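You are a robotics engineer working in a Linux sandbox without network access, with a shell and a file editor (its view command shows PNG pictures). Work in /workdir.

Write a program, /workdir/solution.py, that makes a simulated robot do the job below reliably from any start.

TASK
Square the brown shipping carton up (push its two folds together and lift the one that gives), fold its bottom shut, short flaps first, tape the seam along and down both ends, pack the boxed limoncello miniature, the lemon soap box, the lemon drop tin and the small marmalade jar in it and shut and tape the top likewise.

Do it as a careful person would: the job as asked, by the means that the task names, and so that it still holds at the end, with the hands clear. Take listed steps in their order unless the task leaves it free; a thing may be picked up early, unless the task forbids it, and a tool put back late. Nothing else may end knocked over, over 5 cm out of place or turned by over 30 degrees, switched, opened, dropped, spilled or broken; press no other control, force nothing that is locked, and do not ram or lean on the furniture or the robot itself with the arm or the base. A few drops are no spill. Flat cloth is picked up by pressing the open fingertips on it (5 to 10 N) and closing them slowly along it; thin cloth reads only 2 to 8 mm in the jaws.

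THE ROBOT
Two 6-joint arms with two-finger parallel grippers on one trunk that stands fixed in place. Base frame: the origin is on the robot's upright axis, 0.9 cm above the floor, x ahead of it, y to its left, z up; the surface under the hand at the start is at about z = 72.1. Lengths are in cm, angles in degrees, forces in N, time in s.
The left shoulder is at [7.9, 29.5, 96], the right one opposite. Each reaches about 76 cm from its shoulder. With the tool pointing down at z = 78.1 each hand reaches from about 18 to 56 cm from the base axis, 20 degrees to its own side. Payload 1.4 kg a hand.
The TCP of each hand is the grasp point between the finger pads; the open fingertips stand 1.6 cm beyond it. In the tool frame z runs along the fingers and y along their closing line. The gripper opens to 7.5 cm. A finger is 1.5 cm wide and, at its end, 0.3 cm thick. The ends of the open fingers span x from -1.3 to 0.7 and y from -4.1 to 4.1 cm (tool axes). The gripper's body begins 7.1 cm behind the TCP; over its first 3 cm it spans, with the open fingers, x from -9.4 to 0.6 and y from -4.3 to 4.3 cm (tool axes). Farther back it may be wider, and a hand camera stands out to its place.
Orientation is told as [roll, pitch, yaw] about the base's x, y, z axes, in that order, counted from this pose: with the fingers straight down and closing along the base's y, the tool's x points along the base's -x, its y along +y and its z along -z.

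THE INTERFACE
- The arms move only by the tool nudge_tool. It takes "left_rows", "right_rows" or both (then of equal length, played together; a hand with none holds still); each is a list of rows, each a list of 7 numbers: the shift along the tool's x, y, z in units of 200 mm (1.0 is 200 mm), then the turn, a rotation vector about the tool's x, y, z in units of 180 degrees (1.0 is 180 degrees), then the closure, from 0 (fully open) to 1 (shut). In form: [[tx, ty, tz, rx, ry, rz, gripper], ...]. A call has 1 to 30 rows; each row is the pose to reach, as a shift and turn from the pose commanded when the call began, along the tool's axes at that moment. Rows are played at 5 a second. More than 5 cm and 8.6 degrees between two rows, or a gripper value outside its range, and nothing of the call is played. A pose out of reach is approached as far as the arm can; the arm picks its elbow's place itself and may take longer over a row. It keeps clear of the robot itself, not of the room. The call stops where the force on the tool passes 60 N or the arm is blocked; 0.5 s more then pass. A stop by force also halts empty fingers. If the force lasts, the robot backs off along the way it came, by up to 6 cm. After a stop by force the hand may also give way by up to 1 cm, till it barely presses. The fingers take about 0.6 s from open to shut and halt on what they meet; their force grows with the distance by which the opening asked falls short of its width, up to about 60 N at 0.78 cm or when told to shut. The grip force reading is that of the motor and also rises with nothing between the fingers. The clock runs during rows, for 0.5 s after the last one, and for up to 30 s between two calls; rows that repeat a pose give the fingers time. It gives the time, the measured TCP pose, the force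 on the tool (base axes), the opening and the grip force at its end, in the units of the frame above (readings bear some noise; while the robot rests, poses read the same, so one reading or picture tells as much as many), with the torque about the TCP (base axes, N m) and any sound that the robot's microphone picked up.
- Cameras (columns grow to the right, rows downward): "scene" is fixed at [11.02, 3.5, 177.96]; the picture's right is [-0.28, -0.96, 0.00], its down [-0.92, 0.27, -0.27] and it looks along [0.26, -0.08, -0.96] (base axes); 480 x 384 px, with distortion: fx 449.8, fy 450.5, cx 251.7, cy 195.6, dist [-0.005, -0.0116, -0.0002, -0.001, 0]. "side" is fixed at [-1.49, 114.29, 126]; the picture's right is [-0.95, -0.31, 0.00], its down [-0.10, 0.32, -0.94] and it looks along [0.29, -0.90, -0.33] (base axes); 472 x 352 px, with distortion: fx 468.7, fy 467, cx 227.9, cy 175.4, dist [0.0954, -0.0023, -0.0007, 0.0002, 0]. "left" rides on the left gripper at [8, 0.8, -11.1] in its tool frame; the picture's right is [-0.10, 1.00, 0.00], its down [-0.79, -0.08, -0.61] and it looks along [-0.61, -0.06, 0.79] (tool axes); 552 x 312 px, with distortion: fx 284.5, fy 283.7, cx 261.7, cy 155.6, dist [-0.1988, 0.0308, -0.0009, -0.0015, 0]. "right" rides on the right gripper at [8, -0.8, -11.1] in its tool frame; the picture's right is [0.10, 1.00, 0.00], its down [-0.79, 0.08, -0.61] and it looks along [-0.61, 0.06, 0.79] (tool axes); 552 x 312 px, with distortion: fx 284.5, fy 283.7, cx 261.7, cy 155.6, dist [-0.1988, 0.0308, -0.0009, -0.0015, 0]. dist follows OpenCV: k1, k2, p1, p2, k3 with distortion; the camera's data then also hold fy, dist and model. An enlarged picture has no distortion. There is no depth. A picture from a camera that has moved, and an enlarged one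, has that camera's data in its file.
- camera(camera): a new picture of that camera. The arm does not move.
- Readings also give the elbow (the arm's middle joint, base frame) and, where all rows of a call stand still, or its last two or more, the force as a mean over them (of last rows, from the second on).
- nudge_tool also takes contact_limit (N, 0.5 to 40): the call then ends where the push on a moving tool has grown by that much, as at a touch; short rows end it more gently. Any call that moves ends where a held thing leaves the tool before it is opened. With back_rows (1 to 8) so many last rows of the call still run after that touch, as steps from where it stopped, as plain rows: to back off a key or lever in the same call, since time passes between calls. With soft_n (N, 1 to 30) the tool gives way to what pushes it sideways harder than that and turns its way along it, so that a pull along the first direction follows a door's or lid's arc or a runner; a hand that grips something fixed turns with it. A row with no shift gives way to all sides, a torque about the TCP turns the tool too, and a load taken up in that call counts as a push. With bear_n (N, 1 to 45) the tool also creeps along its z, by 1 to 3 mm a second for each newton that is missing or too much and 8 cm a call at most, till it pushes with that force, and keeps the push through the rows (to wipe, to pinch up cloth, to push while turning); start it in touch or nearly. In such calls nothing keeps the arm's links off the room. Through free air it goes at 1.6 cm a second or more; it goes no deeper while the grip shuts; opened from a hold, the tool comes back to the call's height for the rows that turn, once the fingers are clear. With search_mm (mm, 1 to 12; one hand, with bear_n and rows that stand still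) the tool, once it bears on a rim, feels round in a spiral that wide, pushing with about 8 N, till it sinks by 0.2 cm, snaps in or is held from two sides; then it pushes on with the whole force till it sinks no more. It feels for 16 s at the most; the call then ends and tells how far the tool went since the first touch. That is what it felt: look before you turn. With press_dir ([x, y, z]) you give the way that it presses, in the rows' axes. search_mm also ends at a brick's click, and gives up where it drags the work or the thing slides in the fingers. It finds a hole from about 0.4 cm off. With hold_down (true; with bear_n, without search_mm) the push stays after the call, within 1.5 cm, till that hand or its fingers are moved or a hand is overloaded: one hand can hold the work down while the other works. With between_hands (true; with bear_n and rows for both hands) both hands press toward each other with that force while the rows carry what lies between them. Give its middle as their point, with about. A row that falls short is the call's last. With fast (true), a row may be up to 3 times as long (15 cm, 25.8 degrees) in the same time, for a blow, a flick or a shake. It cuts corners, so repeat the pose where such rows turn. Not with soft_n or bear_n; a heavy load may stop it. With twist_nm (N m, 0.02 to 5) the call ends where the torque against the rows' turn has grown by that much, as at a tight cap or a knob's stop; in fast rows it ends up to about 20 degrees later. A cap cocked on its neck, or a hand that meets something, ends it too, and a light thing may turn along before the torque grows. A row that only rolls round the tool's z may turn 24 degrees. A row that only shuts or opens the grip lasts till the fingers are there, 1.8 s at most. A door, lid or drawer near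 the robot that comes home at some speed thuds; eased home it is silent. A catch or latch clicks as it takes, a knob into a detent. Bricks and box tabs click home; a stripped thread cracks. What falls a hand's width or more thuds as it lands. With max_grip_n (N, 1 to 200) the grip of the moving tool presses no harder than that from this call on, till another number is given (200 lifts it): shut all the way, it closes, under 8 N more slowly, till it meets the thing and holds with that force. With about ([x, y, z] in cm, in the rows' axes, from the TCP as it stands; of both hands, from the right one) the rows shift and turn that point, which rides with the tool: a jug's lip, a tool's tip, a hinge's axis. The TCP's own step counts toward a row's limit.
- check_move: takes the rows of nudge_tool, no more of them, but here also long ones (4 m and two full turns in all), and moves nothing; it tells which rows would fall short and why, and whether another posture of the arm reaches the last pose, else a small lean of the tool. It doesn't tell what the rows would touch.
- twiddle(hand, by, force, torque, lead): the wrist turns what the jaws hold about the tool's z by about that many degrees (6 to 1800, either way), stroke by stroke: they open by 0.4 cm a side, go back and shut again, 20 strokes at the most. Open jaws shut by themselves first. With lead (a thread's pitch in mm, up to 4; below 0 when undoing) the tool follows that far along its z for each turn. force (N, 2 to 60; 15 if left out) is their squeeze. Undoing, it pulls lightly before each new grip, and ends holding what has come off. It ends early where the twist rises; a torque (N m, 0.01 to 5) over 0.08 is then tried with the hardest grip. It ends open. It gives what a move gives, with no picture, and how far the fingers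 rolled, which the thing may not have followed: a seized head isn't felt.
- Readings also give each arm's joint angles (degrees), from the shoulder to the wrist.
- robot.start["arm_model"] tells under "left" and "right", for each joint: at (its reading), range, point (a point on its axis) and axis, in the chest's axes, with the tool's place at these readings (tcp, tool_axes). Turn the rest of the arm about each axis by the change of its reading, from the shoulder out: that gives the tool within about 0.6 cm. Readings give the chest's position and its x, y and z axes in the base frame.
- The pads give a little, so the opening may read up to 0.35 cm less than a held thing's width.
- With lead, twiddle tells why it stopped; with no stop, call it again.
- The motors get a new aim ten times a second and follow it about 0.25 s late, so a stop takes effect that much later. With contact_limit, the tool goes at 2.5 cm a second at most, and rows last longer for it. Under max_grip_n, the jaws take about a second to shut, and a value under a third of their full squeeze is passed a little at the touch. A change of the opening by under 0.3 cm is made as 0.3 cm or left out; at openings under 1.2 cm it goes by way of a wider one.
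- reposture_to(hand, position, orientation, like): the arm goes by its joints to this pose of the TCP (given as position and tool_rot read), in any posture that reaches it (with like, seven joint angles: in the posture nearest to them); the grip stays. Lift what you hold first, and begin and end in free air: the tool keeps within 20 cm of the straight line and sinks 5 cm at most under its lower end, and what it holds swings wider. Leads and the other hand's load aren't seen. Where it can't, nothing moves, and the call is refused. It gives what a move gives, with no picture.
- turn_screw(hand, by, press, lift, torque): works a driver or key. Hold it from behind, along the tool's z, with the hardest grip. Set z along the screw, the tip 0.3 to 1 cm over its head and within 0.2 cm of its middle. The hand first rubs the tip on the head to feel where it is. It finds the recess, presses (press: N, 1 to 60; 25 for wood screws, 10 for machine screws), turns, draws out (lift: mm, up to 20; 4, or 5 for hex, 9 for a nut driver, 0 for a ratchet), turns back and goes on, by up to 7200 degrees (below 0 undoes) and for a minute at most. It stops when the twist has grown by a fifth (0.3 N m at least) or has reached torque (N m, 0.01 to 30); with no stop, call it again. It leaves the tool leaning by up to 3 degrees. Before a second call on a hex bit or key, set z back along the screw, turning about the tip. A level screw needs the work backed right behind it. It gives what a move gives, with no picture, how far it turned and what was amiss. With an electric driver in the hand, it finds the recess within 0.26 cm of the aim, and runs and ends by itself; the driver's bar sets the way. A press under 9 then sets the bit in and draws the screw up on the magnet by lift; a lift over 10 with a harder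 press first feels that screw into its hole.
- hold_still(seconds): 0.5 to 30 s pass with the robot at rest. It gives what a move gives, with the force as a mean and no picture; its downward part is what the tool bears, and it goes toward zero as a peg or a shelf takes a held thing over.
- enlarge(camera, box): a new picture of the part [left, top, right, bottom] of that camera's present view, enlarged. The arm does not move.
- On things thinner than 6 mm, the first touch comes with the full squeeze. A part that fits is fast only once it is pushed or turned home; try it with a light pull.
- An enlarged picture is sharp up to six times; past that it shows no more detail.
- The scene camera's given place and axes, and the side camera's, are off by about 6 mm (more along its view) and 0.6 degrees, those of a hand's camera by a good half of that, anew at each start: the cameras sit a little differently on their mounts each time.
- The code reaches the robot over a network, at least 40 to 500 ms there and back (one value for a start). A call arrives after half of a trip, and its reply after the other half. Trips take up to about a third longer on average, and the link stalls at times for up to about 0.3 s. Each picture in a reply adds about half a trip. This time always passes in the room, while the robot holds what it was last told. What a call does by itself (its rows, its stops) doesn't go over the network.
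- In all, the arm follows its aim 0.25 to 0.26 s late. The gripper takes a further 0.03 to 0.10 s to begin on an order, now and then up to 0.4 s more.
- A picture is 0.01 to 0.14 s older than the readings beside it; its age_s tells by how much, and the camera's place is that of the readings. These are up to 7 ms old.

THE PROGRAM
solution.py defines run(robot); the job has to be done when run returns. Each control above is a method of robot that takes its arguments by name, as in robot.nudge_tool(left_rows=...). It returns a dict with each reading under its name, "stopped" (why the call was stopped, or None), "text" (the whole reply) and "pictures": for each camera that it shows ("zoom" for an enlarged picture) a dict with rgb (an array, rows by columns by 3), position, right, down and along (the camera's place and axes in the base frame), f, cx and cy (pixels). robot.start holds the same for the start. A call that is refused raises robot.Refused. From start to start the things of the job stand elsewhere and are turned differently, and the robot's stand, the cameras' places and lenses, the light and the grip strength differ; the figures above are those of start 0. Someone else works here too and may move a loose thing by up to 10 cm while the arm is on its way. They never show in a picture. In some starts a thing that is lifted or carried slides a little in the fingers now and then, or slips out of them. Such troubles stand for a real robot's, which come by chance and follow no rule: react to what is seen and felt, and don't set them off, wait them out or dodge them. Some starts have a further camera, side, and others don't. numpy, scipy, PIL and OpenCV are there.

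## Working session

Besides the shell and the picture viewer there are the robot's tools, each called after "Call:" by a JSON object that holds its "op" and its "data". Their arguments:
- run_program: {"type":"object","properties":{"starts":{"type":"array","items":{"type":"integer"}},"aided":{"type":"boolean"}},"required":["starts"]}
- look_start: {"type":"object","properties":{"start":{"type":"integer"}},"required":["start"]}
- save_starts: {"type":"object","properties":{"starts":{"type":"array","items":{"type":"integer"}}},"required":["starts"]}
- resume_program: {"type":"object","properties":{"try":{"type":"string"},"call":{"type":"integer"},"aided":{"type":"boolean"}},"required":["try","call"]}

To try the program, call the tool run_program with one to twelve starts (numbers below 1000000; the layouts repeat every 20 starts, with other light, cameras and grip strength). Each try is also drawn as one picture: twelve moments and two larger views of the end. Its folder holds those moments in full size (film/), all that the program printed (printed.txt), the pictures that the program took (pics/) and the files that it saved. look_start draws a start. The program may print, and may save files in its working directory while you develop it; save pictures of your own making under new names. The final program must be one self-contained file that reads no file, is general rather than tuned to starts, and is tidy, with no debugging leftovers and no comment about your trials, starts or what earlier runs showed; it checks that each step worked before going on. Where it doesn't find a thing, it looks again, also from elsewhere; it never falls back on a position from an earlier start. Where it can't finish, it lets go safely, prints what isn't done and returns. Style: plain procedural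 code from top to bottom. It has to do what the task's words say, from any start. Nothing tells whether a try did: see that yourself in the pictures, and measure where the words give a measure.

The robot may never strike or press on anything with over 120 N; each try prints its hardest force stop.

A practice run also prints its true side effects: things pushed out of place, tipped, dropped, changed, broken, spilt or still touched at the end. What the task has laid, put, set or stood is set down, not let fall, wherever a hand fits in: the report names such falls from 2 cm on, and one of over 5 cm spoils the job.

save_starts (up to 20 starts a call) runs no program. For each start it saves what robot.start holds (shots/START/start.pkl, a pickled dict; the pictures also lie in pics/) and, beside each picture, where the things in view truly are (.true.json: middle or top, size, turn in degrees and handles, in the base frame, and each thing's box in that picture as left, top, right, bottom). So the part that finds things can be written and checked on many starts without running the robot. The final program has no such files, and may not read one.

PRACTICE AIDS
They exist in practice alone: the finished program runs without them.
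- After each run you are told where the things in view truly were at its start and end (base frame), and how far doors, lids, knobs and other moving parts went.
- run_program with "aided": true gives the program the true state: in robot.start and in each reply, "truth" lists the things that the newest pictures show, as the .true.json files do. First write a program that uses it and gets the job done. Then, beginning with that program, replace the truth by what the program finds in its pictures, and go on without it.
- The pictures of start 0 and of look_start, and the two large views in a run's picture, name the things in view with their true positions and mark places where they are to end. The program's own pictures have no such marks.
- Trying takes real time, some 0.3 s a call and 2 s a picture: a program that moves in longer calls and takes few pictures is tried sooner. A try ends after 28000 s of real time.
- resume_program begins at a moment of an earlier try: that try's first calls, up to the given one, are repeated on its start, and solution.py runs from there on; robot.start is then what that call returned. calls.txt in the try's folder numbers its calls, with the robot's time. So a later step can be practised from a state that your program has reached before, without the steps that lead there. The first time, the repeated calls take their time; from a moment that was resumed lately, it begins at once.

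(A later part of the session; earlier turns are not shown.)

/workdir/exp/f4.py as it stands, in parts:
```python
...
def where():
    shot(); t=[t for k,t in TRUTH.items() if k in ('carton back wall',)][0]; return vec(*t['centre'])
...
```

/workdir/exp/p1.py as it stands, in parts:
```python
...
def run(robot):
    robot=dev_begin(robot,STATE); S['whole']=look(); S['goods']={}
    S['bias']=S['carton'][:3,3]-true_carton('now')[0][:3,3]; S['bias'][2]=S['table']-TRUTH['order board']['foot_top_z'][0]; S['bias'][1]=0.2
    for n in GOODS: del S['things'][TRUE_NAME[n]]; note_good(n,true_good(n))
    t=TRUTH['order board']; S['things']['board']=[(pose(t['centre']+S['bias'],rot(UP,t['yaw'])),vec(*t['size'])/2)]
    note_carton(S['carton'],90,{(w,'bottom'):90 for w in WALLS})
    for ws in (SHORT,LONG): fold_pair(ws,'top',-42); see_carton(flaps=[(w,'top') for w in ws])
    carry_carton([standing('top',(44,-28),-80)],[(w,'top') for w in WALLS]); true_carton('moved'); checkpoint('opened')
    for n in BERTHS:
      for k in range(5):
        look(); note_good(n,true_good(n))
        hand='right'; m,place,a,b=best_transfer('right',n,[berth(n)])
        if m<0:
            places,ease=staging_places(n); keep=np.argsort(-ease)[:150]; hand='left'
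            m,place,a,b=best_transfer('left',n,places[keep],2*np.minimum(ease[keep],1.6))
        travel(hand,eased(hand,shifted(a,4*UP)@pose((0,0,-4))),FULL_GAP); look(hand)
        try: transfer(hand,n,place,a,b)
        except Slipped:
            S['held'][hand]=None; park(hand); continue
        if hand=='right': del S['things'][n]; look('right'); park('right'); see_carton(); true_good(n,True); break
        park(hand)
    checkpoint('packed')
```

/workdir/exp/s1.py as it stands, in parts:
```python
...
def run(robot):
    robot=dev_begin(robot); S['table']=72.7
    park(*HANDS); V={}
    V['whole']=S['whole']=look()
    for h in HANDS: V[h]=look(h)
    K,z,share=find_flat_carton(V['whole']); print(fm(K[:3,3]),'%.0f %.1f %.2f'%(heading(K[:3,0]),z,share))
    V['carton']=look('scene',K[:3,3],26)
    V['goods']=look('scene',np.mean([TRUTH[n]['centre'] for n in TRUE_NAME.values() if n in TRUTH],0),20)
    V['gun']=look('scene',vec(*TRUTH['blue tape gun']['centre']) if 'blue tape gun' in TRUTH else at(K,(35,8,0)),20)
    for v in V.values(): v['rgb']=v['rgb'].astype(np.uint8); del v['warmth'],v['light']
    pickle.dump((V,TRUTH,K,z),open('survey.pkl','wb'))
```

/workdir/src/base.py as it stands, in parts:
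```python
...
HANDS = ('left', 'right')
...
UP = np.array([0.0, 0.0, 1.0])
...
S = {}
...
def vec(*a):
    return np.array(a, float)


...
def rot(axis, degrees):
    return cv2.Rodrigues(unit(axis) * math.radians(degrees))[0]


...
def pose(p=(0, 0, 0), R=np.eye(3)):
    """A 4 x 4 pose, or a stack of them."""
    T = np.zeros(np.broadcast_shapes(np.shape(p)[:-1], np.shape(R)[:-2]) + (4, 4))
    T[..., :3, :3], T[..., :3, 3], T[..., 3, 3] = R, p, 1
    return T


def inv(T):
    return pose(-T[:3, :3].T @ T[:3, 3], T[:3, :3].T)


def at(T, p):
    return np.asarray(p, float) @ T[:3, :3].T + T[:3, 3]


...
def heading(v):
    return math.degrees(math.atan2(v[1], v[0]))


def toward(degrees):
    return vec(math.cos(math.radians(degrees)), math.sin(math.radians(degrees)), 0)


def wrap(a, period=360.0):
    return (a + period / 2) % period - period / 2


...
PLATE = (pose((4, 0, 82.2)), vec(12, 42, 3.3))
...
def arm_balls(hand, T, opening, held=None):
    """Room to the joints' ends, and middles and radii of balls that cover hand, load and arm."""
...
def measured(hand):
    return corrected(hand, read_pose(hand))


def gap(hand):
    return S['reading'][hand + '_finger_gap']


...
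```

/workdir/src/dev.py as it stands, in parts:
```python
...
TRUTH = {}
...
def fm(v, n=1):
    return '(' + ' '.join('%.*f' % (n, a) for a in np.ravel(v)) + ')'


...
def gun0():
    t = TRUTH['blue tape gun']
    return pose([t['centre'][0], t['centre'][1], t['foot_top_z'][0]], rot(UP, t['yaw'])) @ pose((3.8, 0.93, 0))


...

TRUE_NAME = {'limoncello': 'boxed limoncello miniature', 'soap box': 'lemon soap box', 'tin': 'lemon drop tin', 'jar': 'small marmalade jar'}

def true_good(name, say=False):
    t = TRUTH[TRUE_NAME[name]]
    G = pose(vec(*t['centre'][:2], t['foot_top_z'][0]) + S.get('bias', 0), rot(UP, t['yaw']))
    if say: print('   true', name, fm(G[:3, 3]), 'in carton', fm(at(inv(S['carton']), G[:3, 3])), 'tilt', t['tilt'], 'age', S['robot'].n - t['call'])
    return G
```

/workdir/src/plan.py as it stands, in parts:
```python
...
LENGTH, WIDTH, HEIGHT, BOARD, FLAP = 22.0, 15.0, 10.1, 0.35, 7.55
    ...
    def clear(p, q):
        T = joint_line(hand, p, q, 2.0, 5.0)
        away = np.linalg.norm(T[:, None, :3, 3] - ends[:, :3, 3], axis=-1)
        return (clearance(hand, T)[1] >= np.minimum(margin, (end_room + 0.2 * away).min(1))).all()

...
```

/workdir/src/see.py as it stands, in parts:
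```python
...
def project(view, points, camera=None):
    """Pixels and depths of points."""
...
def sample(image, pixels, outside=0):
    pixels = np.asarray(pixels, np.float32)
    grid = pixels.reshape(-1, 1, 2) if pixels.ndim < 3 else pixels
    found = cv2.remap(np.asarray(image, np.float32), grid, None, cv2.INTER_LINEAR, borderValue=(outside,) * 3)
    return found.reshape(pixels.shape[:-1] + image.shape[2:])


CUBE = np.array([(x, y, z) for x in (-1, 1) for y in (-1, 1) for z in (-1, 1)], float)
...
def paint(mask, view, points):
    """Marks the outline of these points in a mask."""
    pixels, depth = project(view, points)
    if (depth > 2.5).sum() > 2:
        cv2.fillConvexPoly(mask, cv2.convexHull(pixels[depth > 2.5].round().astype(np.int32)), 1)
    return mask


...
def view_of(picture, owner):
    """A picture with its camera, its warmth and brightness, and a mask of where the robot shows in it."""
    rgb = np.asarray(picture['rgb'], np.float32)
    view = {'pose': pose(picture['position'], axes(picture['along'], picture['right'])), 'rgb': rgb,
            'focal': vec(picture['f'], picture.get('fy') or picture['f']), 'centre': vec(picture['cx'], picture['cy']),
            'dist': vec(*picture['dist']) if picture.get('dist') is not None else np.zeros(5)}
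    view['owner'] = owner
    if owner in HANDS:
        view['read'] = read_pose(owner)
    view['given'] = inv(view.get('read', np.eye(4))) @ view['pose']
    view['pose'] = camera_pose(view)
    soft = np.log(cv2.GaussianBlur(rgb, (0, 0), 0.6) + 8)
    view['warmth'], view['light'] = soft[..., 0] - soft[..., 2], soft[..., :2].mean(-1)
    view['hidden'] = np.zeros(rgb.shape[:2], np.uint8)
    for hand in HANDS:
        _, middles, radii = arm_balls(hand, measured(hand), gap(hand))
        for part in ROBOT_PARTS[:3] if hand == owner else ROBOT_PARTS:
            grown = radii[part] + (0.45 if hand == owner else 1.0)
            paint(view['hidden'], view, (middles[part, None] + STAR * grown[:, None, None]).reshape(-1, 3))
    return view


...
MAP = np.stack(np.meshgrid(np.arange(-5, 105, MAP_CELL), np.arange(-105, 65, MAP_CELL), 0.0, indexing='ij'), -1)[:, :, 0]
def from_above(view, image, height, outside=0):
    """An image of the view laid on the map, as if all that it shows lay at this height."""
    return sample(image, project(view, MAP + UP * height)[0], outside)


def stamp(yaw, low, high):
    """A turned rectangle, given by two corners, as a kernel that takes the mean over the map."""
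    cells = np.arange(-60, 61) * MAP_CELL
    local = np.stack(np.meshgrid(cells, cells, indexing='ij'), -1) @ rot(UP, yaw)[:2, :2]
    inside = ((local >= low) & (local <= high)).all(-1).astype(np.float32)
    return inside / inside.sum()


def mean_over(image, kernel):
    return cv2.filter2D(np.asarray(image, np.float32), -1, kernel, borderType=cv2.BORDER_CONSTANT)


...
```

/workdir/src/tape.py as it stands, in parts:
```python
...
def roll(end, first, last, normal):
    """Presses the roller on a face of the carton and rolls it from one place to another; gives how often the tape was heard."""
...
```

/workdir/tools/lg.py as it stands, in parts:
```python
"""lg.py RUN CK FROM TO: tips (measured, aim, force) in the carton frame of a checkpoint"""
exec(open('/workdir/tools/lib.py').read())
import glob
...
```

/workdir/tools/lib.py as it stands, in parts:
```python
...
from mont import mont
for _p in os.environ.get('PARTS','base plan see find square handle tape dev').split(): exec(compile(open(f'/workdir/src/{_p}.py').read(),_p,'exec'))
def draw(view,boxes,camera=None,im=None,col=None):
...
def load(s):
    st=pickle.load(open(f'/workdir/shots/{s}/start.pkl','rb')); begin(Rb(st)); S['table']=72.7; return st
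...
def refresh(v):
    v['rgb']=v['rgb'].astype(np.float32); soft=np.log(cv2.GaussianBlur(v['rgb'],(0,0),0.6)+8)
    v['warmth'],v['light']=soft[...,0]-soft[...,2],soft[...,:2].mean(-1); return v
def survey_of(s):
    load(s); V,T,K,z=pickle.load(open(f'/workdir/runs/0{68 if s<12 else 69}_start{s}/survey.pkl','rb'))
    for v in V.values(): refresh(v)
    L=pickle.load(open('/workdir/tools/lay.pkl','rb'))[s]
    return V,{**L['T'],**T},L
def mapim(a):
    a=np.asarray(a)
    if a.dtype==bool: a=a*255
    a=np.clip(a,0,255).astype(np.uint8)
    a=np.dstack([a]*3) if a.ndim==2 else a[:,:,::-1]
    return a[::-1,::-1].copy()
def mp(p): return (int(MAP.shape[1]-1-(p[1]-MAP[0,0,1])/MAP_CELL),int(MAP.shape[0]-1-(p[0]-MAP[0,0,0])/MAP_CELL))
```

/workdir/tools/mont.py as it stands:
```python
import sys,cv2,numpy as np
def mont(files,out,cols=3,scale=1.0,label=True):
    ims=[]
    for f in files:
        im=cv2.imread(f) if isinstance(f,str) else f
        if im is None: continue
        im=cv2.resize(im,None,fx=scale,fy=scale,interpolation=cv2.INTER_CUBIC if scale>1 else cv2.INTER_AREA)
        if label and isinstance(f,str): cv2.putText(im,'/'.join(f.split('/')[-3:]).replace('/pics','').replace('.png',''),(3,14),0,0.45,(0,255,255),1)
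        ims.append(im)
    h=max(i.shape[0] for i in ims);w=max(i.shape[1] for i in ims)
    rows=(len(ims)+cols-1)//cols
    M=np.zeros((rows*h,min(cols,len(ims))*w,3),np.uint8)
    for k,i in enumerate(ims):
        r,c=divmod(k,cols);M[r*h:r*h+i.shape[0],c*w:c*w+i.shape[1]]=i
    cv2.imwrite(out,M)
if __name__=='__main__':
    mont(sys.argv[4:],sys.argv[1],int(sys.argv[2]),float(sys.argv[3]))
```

View /workdir/view/a.png

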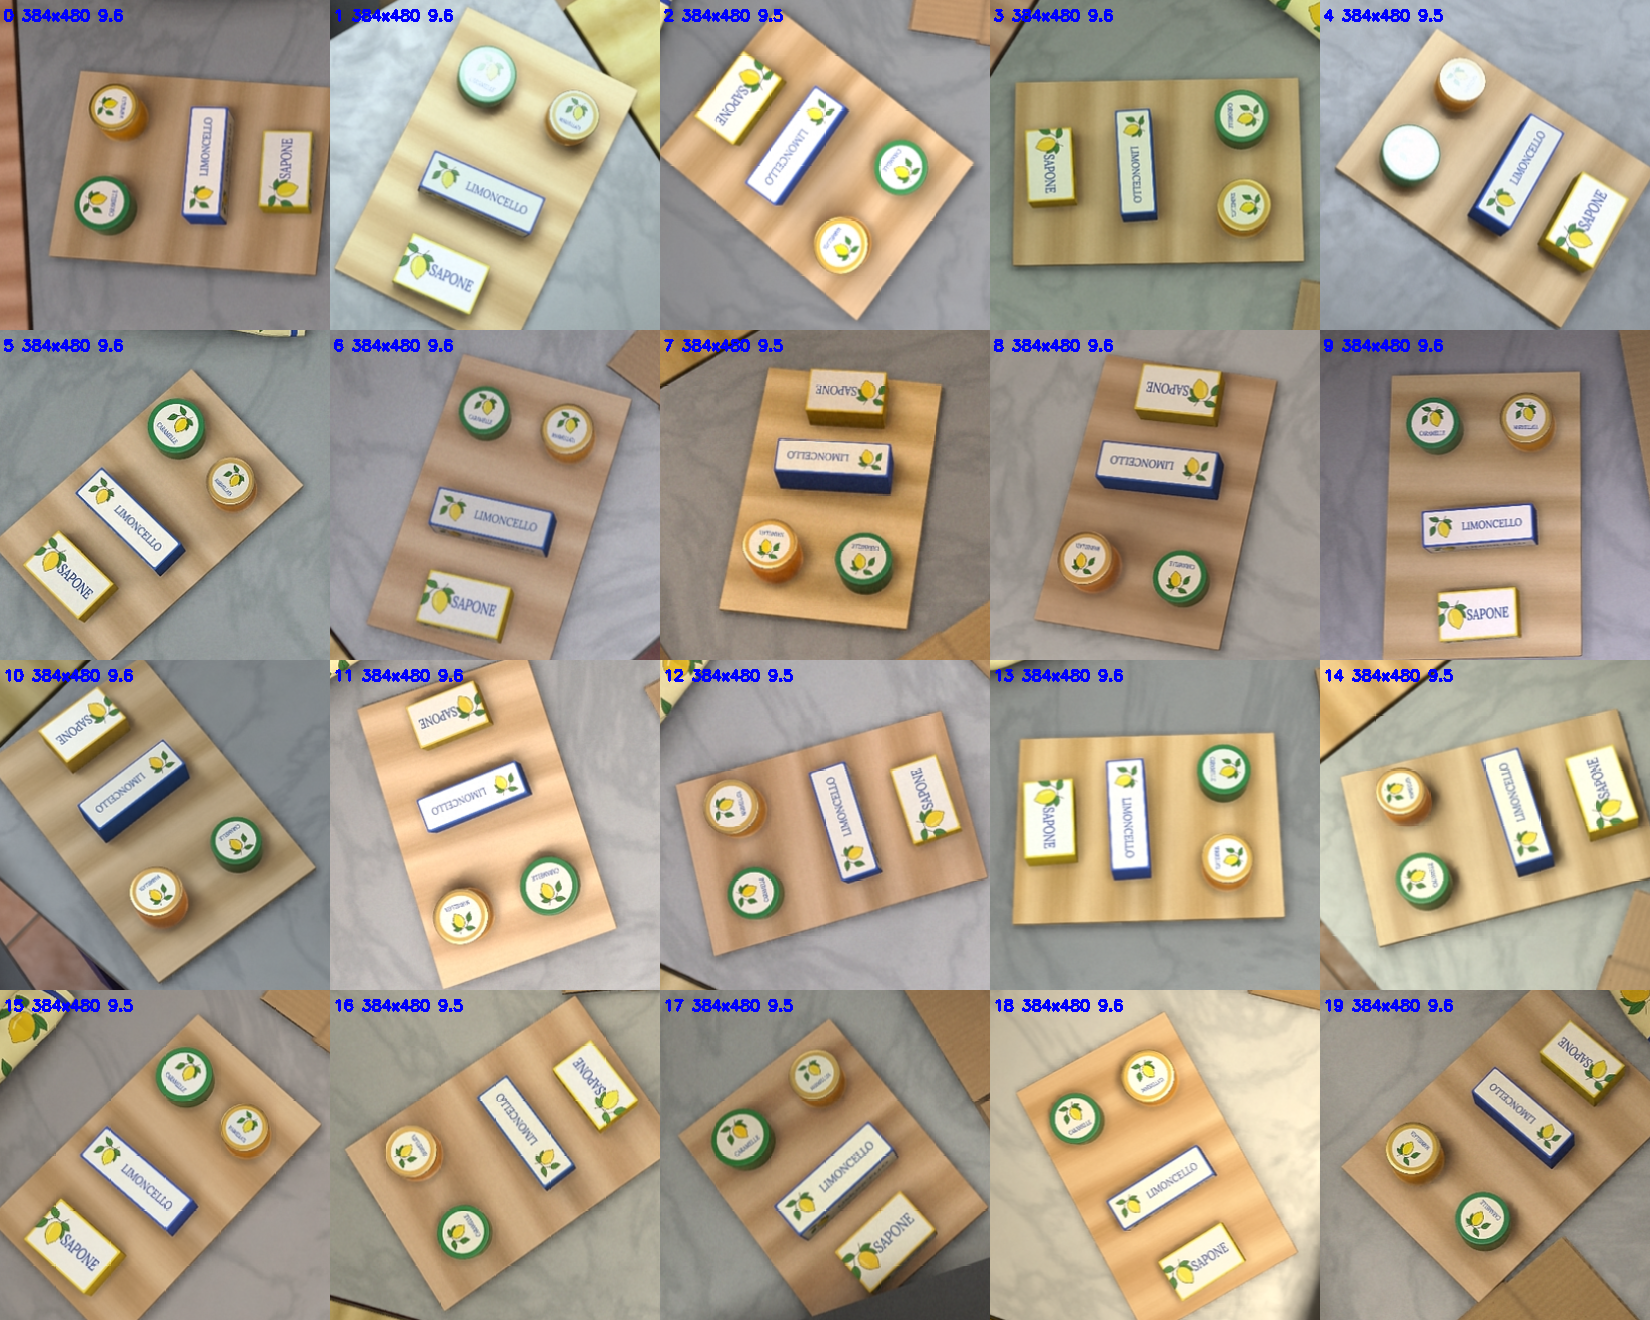

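```bash
cd /workdir; cat > /tmp/a.py <<'E'
exec(open('/workdir/tools/lib.py').read())
acc={}; sizes={}
gx,gy=np.meshgrid(np.linspace(-7,7,421),np.linspace(4,-4,241))
for s in range(20):
    V,T,L=survey_of(s); v=V['goods']
    for n,tn in TRUE_NAME.items():
        t=T[tn]; sizes.setdefault(n,[]).append(t['size']); k=t['size'][0]/{'limoncello':11.3,'soap box':7.9,'tin':5.6,'jar':5.2}[n]
        G=pose((*t['centre'][:2],t['foot_top_z'][1]),rot(UP,t['yaw']))
        im=sample(v['rgb'],project(v,at(G,np.stack([gx*k,gy*k,0*gx],-1)))[0])
        if s not in(1,4): acc.setdefault(n,[]).append(im)
ims=[]
for n,a in acc.items():
    ref=a[3][:,:,2]; out=[]
    for im in a:
        w=110 if n in('tin','jar') else 175
        r=cv2.matchTemplate(cv2.copyMakeBorder(im[:,:,2],60,60,60,60,cv2.BORDER_REPLICATE),ref[30:-30,210-w:210+w],cv2.TM_CCOEFF_NORMED); y,x=np.unravel_index(r.argmax(),r.shape)
        if r.max()>0.7: out.append(np.roll(im,(90-y,60+210-w-x),(0,1)))
    m=np.mean(out,0); print(n,len(out),np.min(sizes[n],0),np.max(sizes[n],0))
    np.save('/tmp/m_%s.npy'%n,m)
    im=m[:,:,::-1].astype(np.uint8).copy()
    for x in range(0,421,30):
        for y in range(0,241,30): cv2.circle(im,(x,y),2 if (x,y)==(210,120) else 0,(0,0,255),-1)
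    ims.append(im)
mont(ims,'/workdir/view/a.png',2,1.8)
ims=[]
gx,gy=np.meshgrid(np.linspace(-22,18,401),np.linspace(8,-12,201))
for s in range(20):
    V,T,L=survey_of(s); v=V['gun']
    if 'blue tape gun' not in T: continue
    TRUTH.update(T); G=gun0(); print(s,T['blue tape gun']['size'],end=' ')
    im=sample(v['rgb'],project(v,at(G,np.stack([gx,gy,0*gx+5.5],-1)))[0])[:,:,::-1].astype(np.uint8).copy(); cv2.putText(im,str(s),(3,20),0,0.5,(255,0,0),2); cv2.circle(im,(220,80),2,(0,0,255)); ims.append(im)
mont(ims,'/workdir/view/b.png',4,0.9)
E
python3 /tmp/a.py
```

```text
limoncello 18 [10.7  3.5  3.5] [12.2  4.   4. ]
soap box 18 [7.4 4.7 2.8] [8.5 5.3 3.2]
tin 18 [5.1 5.1 2.8] [6.  6.  3.2]
jar 13 [4.9 4.9 3.8] [5.5 5.5 4.4]
2 [30.7, 12.5, 5.8] 6 [30.7, 12.5, 5.8] 8 [30.7, 12.5, 5.8] 16 [30.7, 12.5, 5.8] 17 [30.7, 12.5, 5.8] 
```

View /workdir/view/a.png

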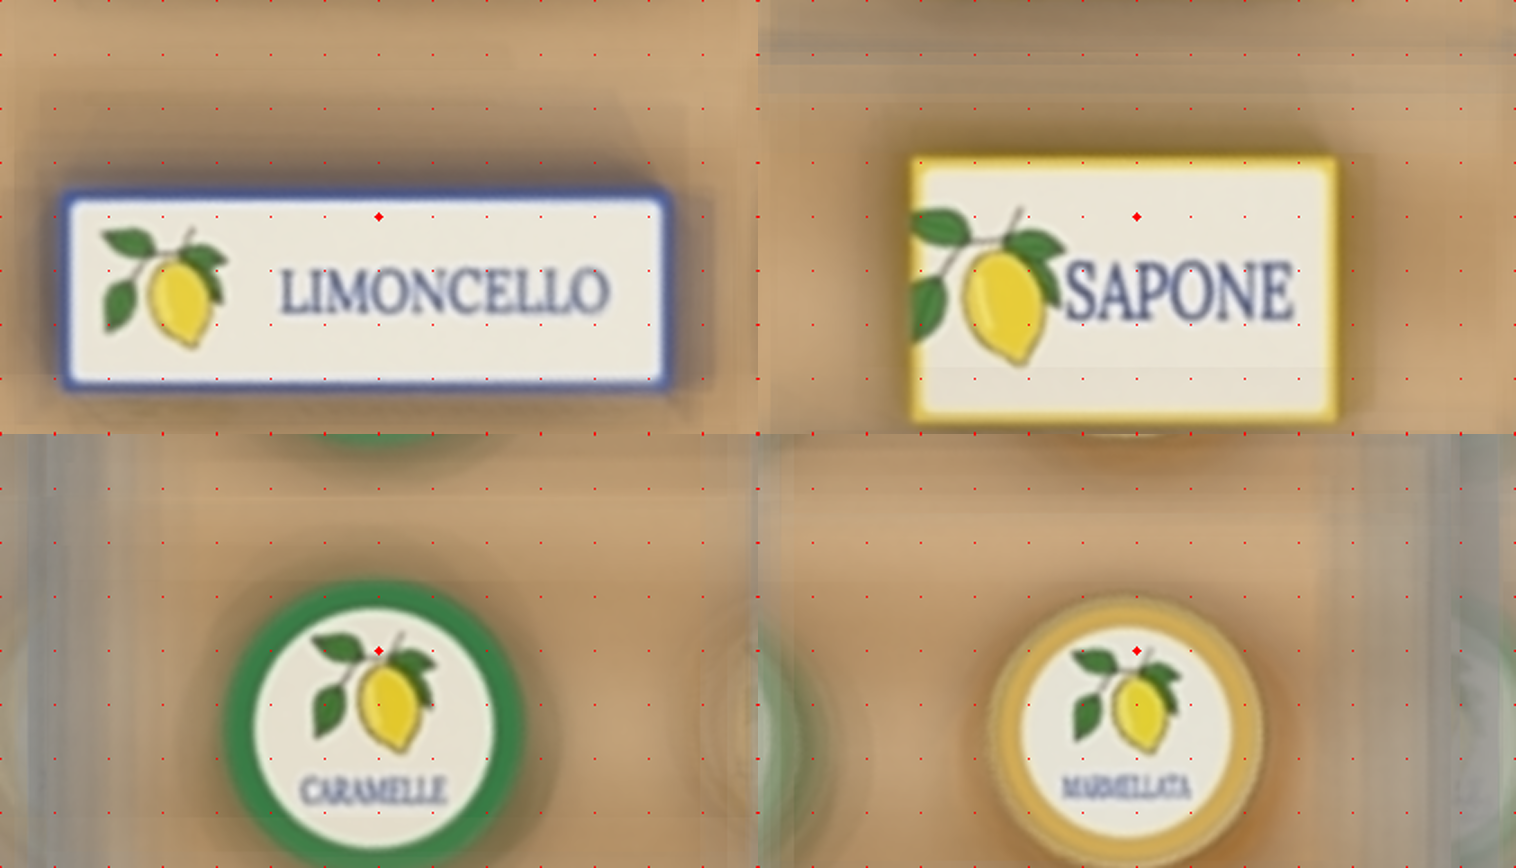

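View /workdir/view/b.png

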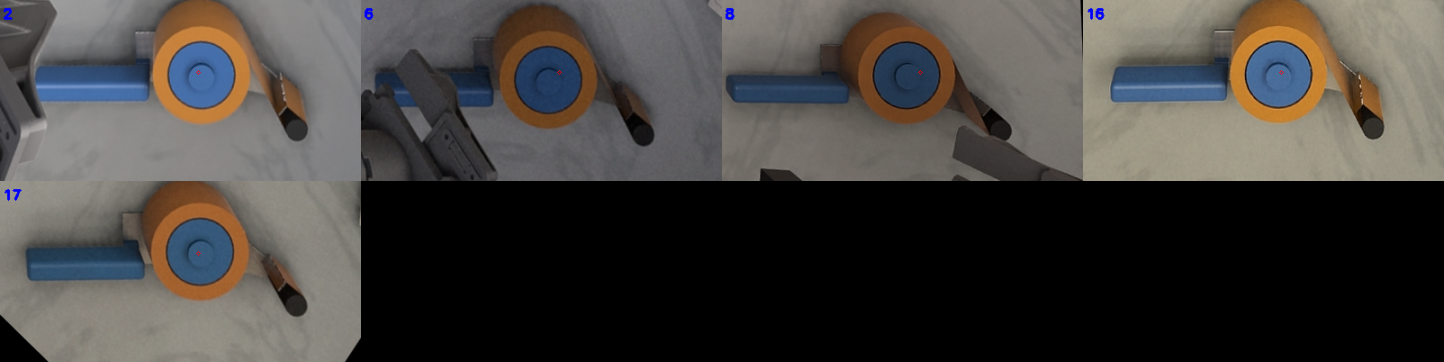

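```bash
cd /workdir; cat > /tmp/a.py <<'E'
exec(open('/workdir/tools/lib.py').read())
ims=[]
for s in range(20):
    V,T,L=survey_of(s); v=V['whole']
    k=[n for n in T if 'leaflet' in n]
    if k:
        t=T[k[0]]; print(s,t['centre'],t['size'],t['yaw'],t['foot_top_z'])
        if len(ims)<4:
            G=pose((*t['centre'][:2],t['foot_top_z'][0]),rot(UP,t['yaw']))
            gx,gy=np.meshgrid(np.linspace(-25,25,401),np.linspace(20,-20,321)); a=math.radians(57)
            im=sample(v['rgb'],project(v,at(G,np.stack([gx,gy*math.cos(a)-1,13+gy*math.sin(a)],-1)))[0])[:,:,::-1].astype(np.uint8).copy()
            for x in range(0,401,40):
                for y in range(0,321,40): cv2.circle(im,(x,y),1,(0,0,255),-1)
            ims.append(im)
for s in (15,14):
    V,T,L=survey_of(s); v=V['carton']; K=pickle.load(open(f'/workdir/runs/069_start{s}/survey.pkl','rb'))[2]
    im=sample(v['rgb'],project(v,at(K,np.stack([gx,gy,0*gx+0.4],-1)))[0])[:,:,::-1].astype(np.uint8).copy()
    for x in range(0,401,40):
        for y in range(0,321,40): cv2.circle(im,(x,y),1,(0,0,255),-1)
    ims.append(im)
for s in (15,5,8,9):
    st=load(s)
    if 'side' in st['pictures'] and len(ims)<8: ims.append(cv2.resize(st['pictures']['side']['rgb'][:,:,::-1],(400,300)))
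mont(ims,'/workdir/view/a.png',4,1)
E
python3 /tmp/a.py
```

```text
0 [69.5, -27.1, 85.4] [42.0, 19.3, 26.5] -97.0 [72.1, 98.6]
5 [69.9, -30.2, 85.7] [42.0, 19.3, 26.5] -106.0 [72.4, 98.9]
6 [81.4, -30.3, 86.0] [42.0, 19.3, 26.5] -96.0 [72.8, 99.3]
9 [69.3, -25.5, 85.3] [42.0, 19.3, 26.5] -93.0 [72.0, 98.6]
18 [66.7, -24.6, 85.8] [42.0, 19.3, 26.5] -91.0 [72.5, 99.0]
```

View /workdir/view/a.png

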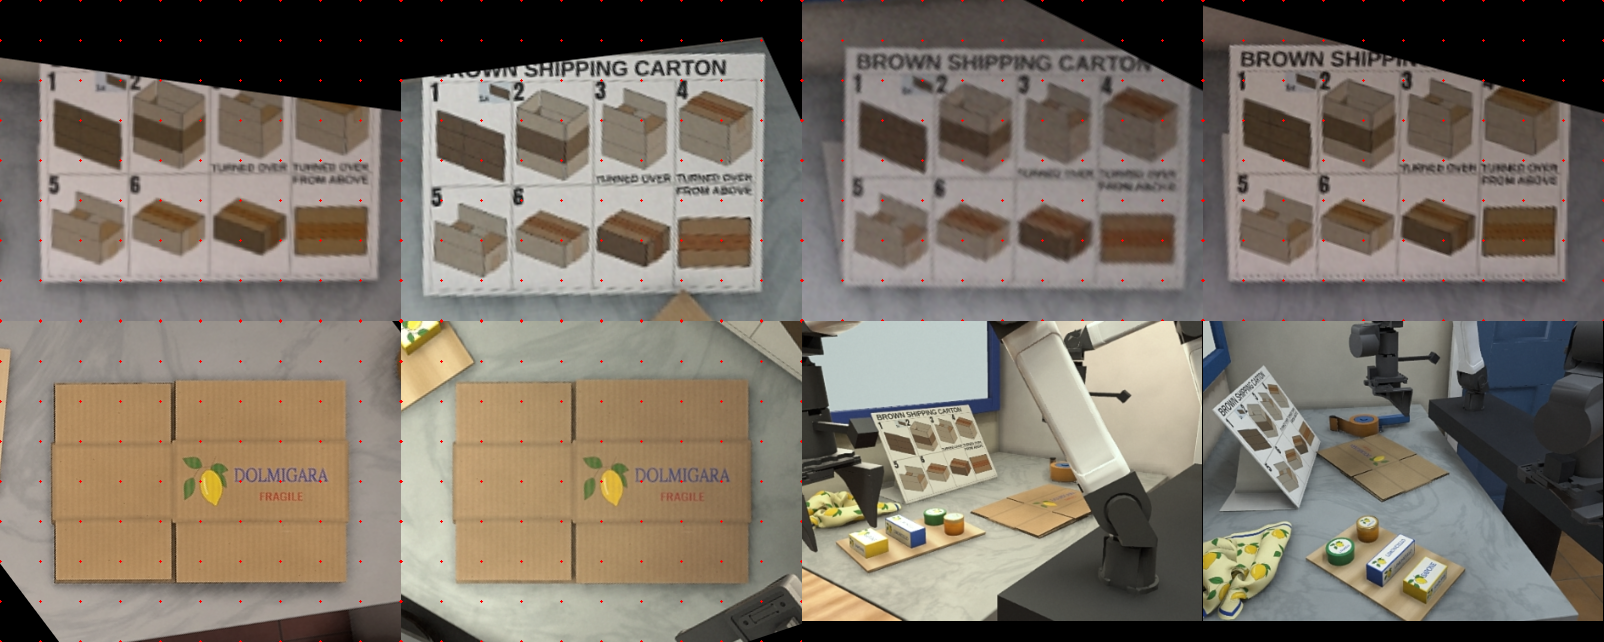

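```bash
cd /workdir; cat > src/spot.py <<'E'
# ---------------------------------------------------------------- knowing things by their looks

GOODS = {'limoncello': vec(11.4, 3.8, 3.8), 'soap box': vec(7.9, 5.0, 3.0), 'jar': vec(5.2, 5.2, 4.1), 'tin': vec(5.6, 5.6, 3.0)}
SQUARE, ROUND = CUBE[::2, :2], np.array([toward(a)[:2] for a in range(0, 360, 15)])
GREY, WOOD, CARD, WHITE, INK = (150, 150, 150), (195, 160, 120), (180, 140, 95), (235, 232, 220), (160, 165, 190)
SHEET_SLOPE = rot((1, 0, 0), 62)


def prism(colour, shape, x, y, length, width, *heights):
    return colour, np.array([(x + a * length / 2, y + b * width / 2, z) for a, b in shape for z in heights])


def lemon(x, y, z, size):
    leaves = [((75, 125, 65), *leaf) for leaf in ((-1, 1, 1, 0.55), (-1.13, -0.13, 0.55, 0.9), (0.43, 0.7, 0.9, 0.55), (0.6, 0.3, 0.35, 0.75))]
    return [prism(colour, ROUND, x + size * a, y + size * b, size * length, size * width, z)
            for colour, a, b, length, width in leaves + [((228, 202, 60), 0, 0, 1.15, 1.6)]]


def labelled(name, shape, sides, rim, border, motif, words):
    """The parts of one of the goods: its sides, its top, and a label with a lemon and words."""
    length, width, z = GOODS[name]
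    return [prism(sides, shape, 0, 0, length, width, 0, z), prism(rim, shape, 0, 0, length, width, z),
            prism(WHITE, shape, 0, 0, length - 2 * border, width - 2 * border, z), prism(INK, SQUARE, *words, z), *lemon(*motif[:2], z, motif[2])]


LOOKS = {  # size of a search cell, colour round the thing, painted parts from below up
    'limoncello': (0.25, WOOD, labelled('limoncello', SQUARE, (50, 62, 115), (70, 90, 165), 0.2, (-3.45, -0.15, 1), (1.45, 0, 6.1, 0.8))),
    'soap box': (0.25, WOOD, labelled('soap box', SQUARE, (150, 128, 50), (232, 205, 80), 0.2, (-2.2, -0.2, 1.33), (1.05, 0, 4.2, 1.1))),
    'jar': (0.25, WOOD, labelled('jar', ROUND, (175, 112, 45), (210, 172, 90), 0.6, (0.26, 0.4, 0.9), (0, -1, 2.4, 0.45))),
    'tin': (0.25, WOOD, labelled('tin', ROUND, (48, 92, 55), (62, 128, 75), 0.56, (0.3, 0.43, 1), (0, -1.16, 2.7, 0.5))),
    'gun': (0.5, GREY, [prism((45, 80, 135), SQUARE, -12.3, -2.75, 13, 2.6, 1.6, 4.2), prism((160, 100, 50), SQUARE, 8.6, -2.6, 2.6, 3, 2, 5),
                        prism((150, 92, 42), ROUND, 0, 0, 10.9, 10.9, 0.7, 5.5), prism((195, 120, 55), ROUND, 0, 0, 10.9, 10.9, 5.5),
                        prism((52, 90, 145), ROUND, 0, 0, 7.6, 7.6, 5.5), prism((45, 45, 48), ROUND, 10.6, -6.15, 2.4, 2.4, 3, 5.5)]),
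    'flat carton': (1, GREY, [prism(CARD, SQUARE, 0, 0, LENGTH + WIDTH, HEIGHT + 2 * FLAP, 1), *lemon(1.4, -0.6, 1, 2.9),
                              prism((135, 112, 118), SQUARE, 10.2, 0.8, 12, 1.8, 1)]
                    + [prism((70, 55, 40), SQUARE, -3.3, y, 0.6, FLAP, 1) for y in (-8.8, 8.8)]),
    'board': (1, GREY, [prism(WOOD, SQUARE, 0, 0, 19, 28, 0.85)]),
    'leaflet': (1, GREY, [(colour, points @ SHEET_SLOPE.T) for colour, points in [prism((175, 175, 170), SQUARE, 0, 15, 42, 30, 0)] + [
        prism((110, 88, 62), ROUND, x, y, 9.4, width, 0) for x in (-15, -5, 5, 15) for y, width in ((19, 10), (6.3, 7.5))]])}


def tints(rgb):
    return np.log(cv2.GaussianBlur(np.asarray(rgb, np.float32), (0, 0), 0.7) + 20) @ np.float32([[0.2, 1, 0], [0.2, -1, 1], [0.2, 0, -1]])


def likeness(image, seen, pattern, mask):
    """The correlation of a pattern with the seen part of an image, at each place."""
    pattern = (pattern - pattern[mask > 0].mean(0)) * mask[..., None]
    energy, count = (pattern ** 2).sum(-1), sum_over(seen, mask) + 1
    ours, theirs = np.dstack([sum_over(seen, pattern[..., c]) for c in range(3)]), sum_over(image, mask)
    common = sum(sum_over(image[..., c], pattern[..., c]) for c in range(3)) - (ours * theirs).sum(-1) / count
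    spreads = sum_over(seen, energy) - (ours ** 2).sum(-1) / count, sum_over((image ** 2).sum(-1), mask) - (theirs ** 2).sum(-1) / count
    return common / np.sqrt((spreads[0] + 0.1 * energy.sum()) * (spreads[1] + 0.05 * energy.sum()))


def match(view, name, middle, reach, cell, yaws, scales):
    """Paints a thing as the view would show it, and slides that over the view; gives the best likeness and its pose."""
    _, ground, parts = LOOKS[name]
    level, eye = middle + parts[-1][1][:, 2].mean() * UP, view['pose'][:3, 3]
    size = int(1.2 * max(np.linalg.norm(points, axis=1).max() for _, points in parts) / cell) + 5
    steps = np.arange(-size - int(reach / cell), size + int(reach / cell) + 1) * cell
    grid = level + np.stack(np.meshgrid(steps, steps, 0.0), -1)[:, :, 0]
    pixels = project(view, grid)[0]
    seen = (sample(view['hidden'], pixels, 1) == 0).astype(np.float32)
    soft = cv2.GaussianBlur(view['rgb'], (0, 0), 0.4 * cell * view['focal'][0] / np.linalg.norm(level - eye))
    image, best = tints(sample(soft, pixels, 128)) * seen[..., None], (-1, None)
    for yaw in yaws:
        for scale in scales:
            pattern, mask = np.full((2 * size + 1, 2 * size + 1, 3), ground, np.uint8), np.zeros((2 * size + 1,) * 2, np.uint8)
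            for colour, points in parts:
                rays = at(pose(middle, scale * rot(UP, yaw)), points) - eye
                outline = cv2.convexHull((16 * (size + (eye + rays * (level - eye)[2] / rays[:, 2:] - level)[:, :2] / cell)).round().astype(np.int32))
                cv2.fillConvexPoly(pattern, outline, colour, cv2.LINE_8, 4)
                cv2.fillConvexPoly(mask, outline, 1, cv2.LINE_8, 4)
            mask = ndimage.distance_transform_edt(mask == 0) * cell <= 2.5 * LOOKS[name][0]
            score = likeness(image, seen, tints(pattern), mask.astype(np.float32)) * (np.linalg.norm(grid - level, axis=-1) <= reach)
            if score.max() > best[0]:
                best = score.max(), pose(grid.reshape(-1, 3)[score.argmax()] - level + middle, rot(UP, yaw))
    return best


def spot(view, name, middle, reach):
    """Seeks a thing round a point of its support; gives how like it the best find is (1 at most), and its pose."""
    cell = LOOKS[name][0]
    score, G = match(view, name, middle, reach, cell, range(0, 360, 10), [1])
    for step, scales in ((3, (0.95, 1, 1.05) if name in GOODS else [1]), (0.8, [1]))[:1 if name in GOODS else 2]:
        score, G = match(view, name, G[:3, 3], 4 * cell, cell / 3, heading(G[:3, 0]) + step * np.arange(-3, 4), scales)
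    return score, G
E
python3 - <<'E'
import re
p='/workdir/src/see.py'; s=open(p).read()
a=s.index('def stamp('); b=s.index('def mean_over')
s=s[:a]+s[b:]
s=s.replace('def mean_over','def sum_over')
s=s.replace("""    for hand in HANDS:
        _, middles, radii = arm_balls(hand, measured(hand), gap(hand))""","""    if owner == 'scene':
        paint(view['hidden'], view, at(PLATE[0], CUBE * (PLATE[1] + 0.5)))
    for hand in HANDS:
        _, middles, radii = arm_balls(hand, measured(hand), gap(hand))""")
open(p,'w').write(s)
E
sed -i "s/'base plan see find square handle tape dev'/'base plan see spot find square handle tape dev'/" tools/lib.py
sed -i "s/    v\['warmth'\],v\['light'\]=soft\[...,0\]-soft\[...,2\],soft\[...,:2\].mean(-1); return v/    v['warmth'],v['light']=soft[...,0]-soft[...,2],soft[...,:2].mean(-1)\n    if v['owner']=='scene': paint(v['hidden'], v, at(PLATE[0], CUBE * (PLATE[1] + 0.5)))\n    return v/" tools/lib.py
cat > /tmp/a.py <<'E'
exec(open('/workdir/tools/lib.py').read())
for s in range(20):
    V,T,L=survey_of(s); v=V['goods']; t0=time.time(); out=[];E=[]
    c=np.mean([T[n]['centre'] for n in TRUE_NAME.values()],0); c[2]=T['lemon soap box']['foot_top_z'][0]
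    for n,tn in TRUE_NAME.items():
        sc,G=spot(v,n,c,16); E.append(G[:2,3]-T[tn]['centre'][:2]); out.append((sc,wrap(heading(G[:3,0])-T[tn]['yaw'])))
    E=np.array(E); m=np.median(E,0)
    print(s,fm(m),' '.join('%.2f%s%3.0f'%(o[0],fm(e-m),o[1]) for o,e in zip(out,E)),'%.1fs'%(time.time()-t0))
E
python3 /tmp/a.py
```

```text
0 (-0.3 -1.5) 0.69(-0.0 0.0)  1 0.81(0.1 0.0)  1 0.82(-0.1 -0.2)  1 0.82(0.0 -0.0) -0 6.2s
1 (-0.0 -0.1) 0.61(-0.0 0.1) -1 0.75(0.0 -0.0) -1 0.48(-0.0 0.0) -5 0.63(0.1 -0.1) -0 6.2s
2 (0.4 -0.2) 0.82(0.0 0.0)  1 0.82(0.0 -0.0)  1 0.86(-0.0 -0.0) -2 0.80(-0.1 0.1)  1 6.2s
3 (0.5 -1.2) 0.84(0.0 -0.0) -0 0.85(-0.1 -0.1) -0 0.80(0.1 0.0) -3 0.83(-0.0 0.1) -3 6.2s
4 (-0.7 0.3) 0.81(-0.1 -0.0)  1 0.80(-0.0 -0.1)  1 0.41(0.0 0.0) 84 0.52(10.8 15.5)115 6.1s
5 (-0.6 1.2) 0.82(0.0 0.0) -0 0.84(-0.0 -0.0) -0 0.83(-0.1 -0.0) -1 0.76(0.1 0.1)-15 5.9s
6 (-0.4 -0.8) 0.66(0.0 0.1) -1 0.80(0.0 0.0) -1 0.78(-0.0 -0.0) -1 0.82(-0.0 -0.1) -2 5.8s
7 (0.6 -0.1) 0.85(-0.1 0.1) -1 0.83(-0.1 0.1) -1 0.82(0.1 -0.1)  1 0.81(0.1 -0.1) -2 5.8s
8 (-0.5 0.2) 0.85(-0.1 -0.1) -2 0.84(0.0 -0.2) -2 0.81(-0.0 0.1) -0 0.81(0.2 0.1) -6 5.9s
9 (-0.0 0.5) 0.66(0.0 -0.0) -0 0.78(-0.0 -0.1) -0 0.83(0.0 0.1) -3 0.83(0.1 0.0) -3 5.8s
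10 (-0.3 1.6) 0.81(-0.1 0.0) -1 0.80(-0.0 0.1) -1 0.75(0.1 -0.1) -1 0.78(0.0 -0.0) -3 5.9s
11 (0.4 1.0) 0.79(0.1 -0.0) -1 0.81(0.0 -0.1) -1 0.82(-0.0 0.0)  1 0.75(-0.0 0.0)  1 5.7s
12 (0.7 0.8) 0.74(-0.0 0.0) -0 0.83(-0.1 0.1) -0 0.76(0.2 -0.0) -0 0.82(0.0 -0.0)  4 5.8s
13 (0.4 -0.5) 0.79(-0.0 0.0)  1 0.81(0.0 -0.1)  1 0.82(0.0 -0.0) -5 0.81(-0.0 0.1)  1 6.2s
14 (0.5 0.1) 0.78(-0.1 -0.1) -1 0.81(0.0 -0.2) -1 0.78(-0.0 0.2) -1 0.76(0.1 0.1) -4 6.1s
15 (-0.0 0.4) 0.80(-0.0 0.0)  1 0.83(0.0 0.0)  1 0.82(-0.1 -0.1) -2 0.83(0.1 -0.0) -3 6.0s
16 (-0.4 -0.6) 0.78(-0.0 0.0)  2 0.82(0.0 -0.0) -1 0.78(0.0 -0.1) -1 0.80(0.0 0.0) -3 5.9s
17 (-0.3 0.5) 0.65(0.0 0.0)  1 0.75(-0.0 -0.1)  1 0.82(-0.0 0.0) -4 0.81(0.0 0.0) -4 5.9s
18 (0.5 0.8) 0.70(0.0 -0.1) -0 0.80(0.1 0.0) -0 0.75(-0.0 -0.0) -8 0.76(-0.1 0.0) -1 6.0s
19 (2.0 1.4) 0.85(0.0 -0.0)  1 0.85(0.1 0.0)  1 0.80(-0.0 0.0) -2 0.80(-0.0 -0.1) -3 6.1s
```

```bash
cd /workdir; cat > /tmp/a.py <<'E'
exec(open('/workdir/tools/lib.py').read())
def find_bench_edge(view):
    seen = from_above(view, view['hidden'], S['table'], 1) == 0
    tint = from_above(view, tints(view['rgb']), S['table'])
    tint -= np.median(tint[seen & (np.abs(MAP[..., :2] - (52, -30)) < (18, 35)).all(-1)], 0)
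    grey = (np.abs(tint[..., 1:].sum(-1)) < 0.15) & (np.abs(tint[..., 1]) < 0.08) & (tint[..., 0] > -0.25)
    near = (np.abs(MAP[..., :2] - (25, -22)) < (25, 42)).all(-1)
    votes, lines = np.where(seen, 2.0 * grey - 1, -0.02)[near], []
    for yaw in range(-40, 41):
        counts, steps = np.histogram(MAP[near] @ -toward(yaw), 160, (-80, 0), weights=votes)
        lines.append((counts.cumsum().max(), yaw, -steps[1 + counts.cumsum().argmax()]))
    return max(lines)[1:],grey&seen
ims=[]
for s in range(20):
    V,T,L=survey_of(s); v=V['whole']; t0=time.time(); z=S['table']=L['ctr'][2]; TRUTH.clear(); TRUTH.update(T); print(s,end=' ')
    F={}
    for n,c,r in (('flat carton',(40,-20),40),('gun',(40,-60),35),('leaflet',(65,-25),35)):
        sc,G=spot(v,n,vec(*c,z),r); F[n]=G; e=''
        if n=='flat carton': e=fm(G[:2,3]-(L['ctr']+7.5*toward(L['yaw']))[:2])+'%.0f'%wrap(heading(G[:3,0])-L['yaw'])
        if n=='gun' and 'blue tape gun' in T: e=fm((inv(gun0())@G)[:2,3])+'%.0f'%heading((inv(gun0())@G)[:3,0])
        k=[a for a in T if 'leaflet' in a]
        if n=='leaflet' and k: e=fm(at(inv(G),T[k[0]]['centre'])[:2])+'%.0f'%wrap(heading(G[:3,0])-T[k[0]]['yaw'])
        print(n[0],'%.2f'%sc,e,end='; ')
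    for n,G in F.items():
        for _,p in LOOKS[n][2]: paint(v['hidden'],v,at(G,p))
    for n in TRUE_NAME: paint(v['hidden'],v,at(true_good(n),LOOKS[n][2][0][1]*1.2))
    c=np.mean([T[n]['centre'] for n in TRUE_NAME.values()],0); c[2]=z
    sc,G=spot(v,'board',c,8); F['board']=G; print('b %.2f'%sc,fm(at(inv(G),T['order board']['centre'])[:2]) if 'order board' in T else '',end=' '); paint(v['hidden'],v,at(G,LOOKS['board'][2][0][1]))
    (yaw,d),g=find_bench_edge(v); print(yaw,d,'%.1fs'%(time.time()-t0))
    im=mapim(from_above(v,v['rgb'],z)+g[...,None]*vec(0,25,0))
    for n,G in F.items(): cv2.polylines(im,[cv2.convexHull(np.array([mp(p) for p in at(G,LOOKS[n][2][0][1])]))],True,(0,0,255),1)
    cv2.line(im,mp(d*toward(yaw)+100*toward(yaw+90)),mp(d*toward(yaw)-100*toward(yaw+90)),(255,0,255),1)
    cv2.putText(im,str(s),(3,20),0,0.7,(255,255,0),2); ims.append(im)
    pickle.dump((F,(yaw,d)),open(f'/workdir/tools/sv{s}.pkl','wb'))
mont(ims,'/workdir/view/a.png',5,1)
E
python3 /tmp/a.py
```

```text
0 f 0.81 (0.1 -1.3)-0; g 0.80 ; l 0.57 (-1.2 8.1)-0; b 0.67 (0.2 -1.3) -2 17.0 6.1s
1 f 0.69 (0.0 0.2)1; g 0.78 ; l 0.49 ; b 0.59  -11 27.5 6.1s
2 f 0.78 (0.9 -0.3)-3; g 0.80 (0.4 -0.4)-1; l 0.24 ; b 0.77 (-0.2 0.5) -12 26.0 6.0s
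3 f 0.82 (0.6 -1.3)0; g 0.77 ; l 0.53 ; b 0.71 (0.1 1.5) -4 19.5 6.0s
4 f 0.79 (-0.7 0.5)-0; g 0.78 ; l 0.29 ; b 0.70 (-0.9 0.1) 14 24.5 6.0s
5 f 0.72 (-0.7 1.7)-0; g 0.77 ; l 0.53 (1.3 9.5)2; b 0.61  -6 16.0 6.0s
6 f 0.75 (-0.5 -0.8)-1; g 0.76 (-1.1 -0.8)-1; l 0.53 (-1.6 9.0)0; b 0.69  -2 24.0 5.9s
7 f 0.82 (0.6 0.3)-0; g 0.78 ; l 0.20 ; b 0.77 (0.6 0.0) 15 24.5 5.8s
8 f 0.81 (-1.0 -0.1)-1; g 0.79 (-1.5 -0.3)-1; l 0.57 ; b 0.70 (0.1 -0.4) -5 17.0 5.9s
9 f 0.71 (0.3 0.3)0; g 0.79 ; l 0.54 (0.6 8.3)2; b 0.66 (-0.4 0.4) -7 14.5 5.9s
10 f 0.81 (-0.4 1.6)-1; g 0.79 ; l 0.30 ; b 0.65 (0.3 -0.1) 13 26.0 6.0s
11 f 0.62 (1.1 0.8)1; g 0.80 ; l 0.50 ; b 0.67  1 27.5 6.0s
12 f 0.77 (0.4 0.4)1; g 0.37 ; l 0.56 ; b 0.75 (-0.3 1.3) -14 12.0 6.0s
13 f 0.81 (0.5 -0.2)1; g 0.77 ; l 0.53 ; b 0.75 (0.7 -0.3) 0 18.0 6.0s
14 f 0.72 (0.2 -0.2)-0; g 0.75 ; l 0.34 ; b 0.64 (-0.5 0.9) -6 20.5 5.9s
15 f 0.83 (-0.1 0.5)-0; g 0.82 ; l 0.31 ; b 0.70  2 29.5 6.0s
16 f 0.77 (0.1 -0.7)-2; g 0.81 (-0.3 -0.2)-0; l 0.50 ; b 0.70 (-0.0 -0.9) 3 22.0 6.1s
17 f 0.82 (0.2 0.4)0; g 0.81 (0.3 0.2)0; l 0.57 ; b 0.73 (-0.6 -0.1) 12 12.5 6.1s
18 f 0.65 (0.3 0.9)1; g 0.78 ; l 0.48 (-0.5 -1.1)178; b 0.67 (-1.0 -0.2) -6 15.0 6.3s
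19 f 0.81 (1.8 1.3)0; g 0.34 ; l 0.33 ; b 0.54 (-0.4 3.1) 30 14.5 6.4s
```

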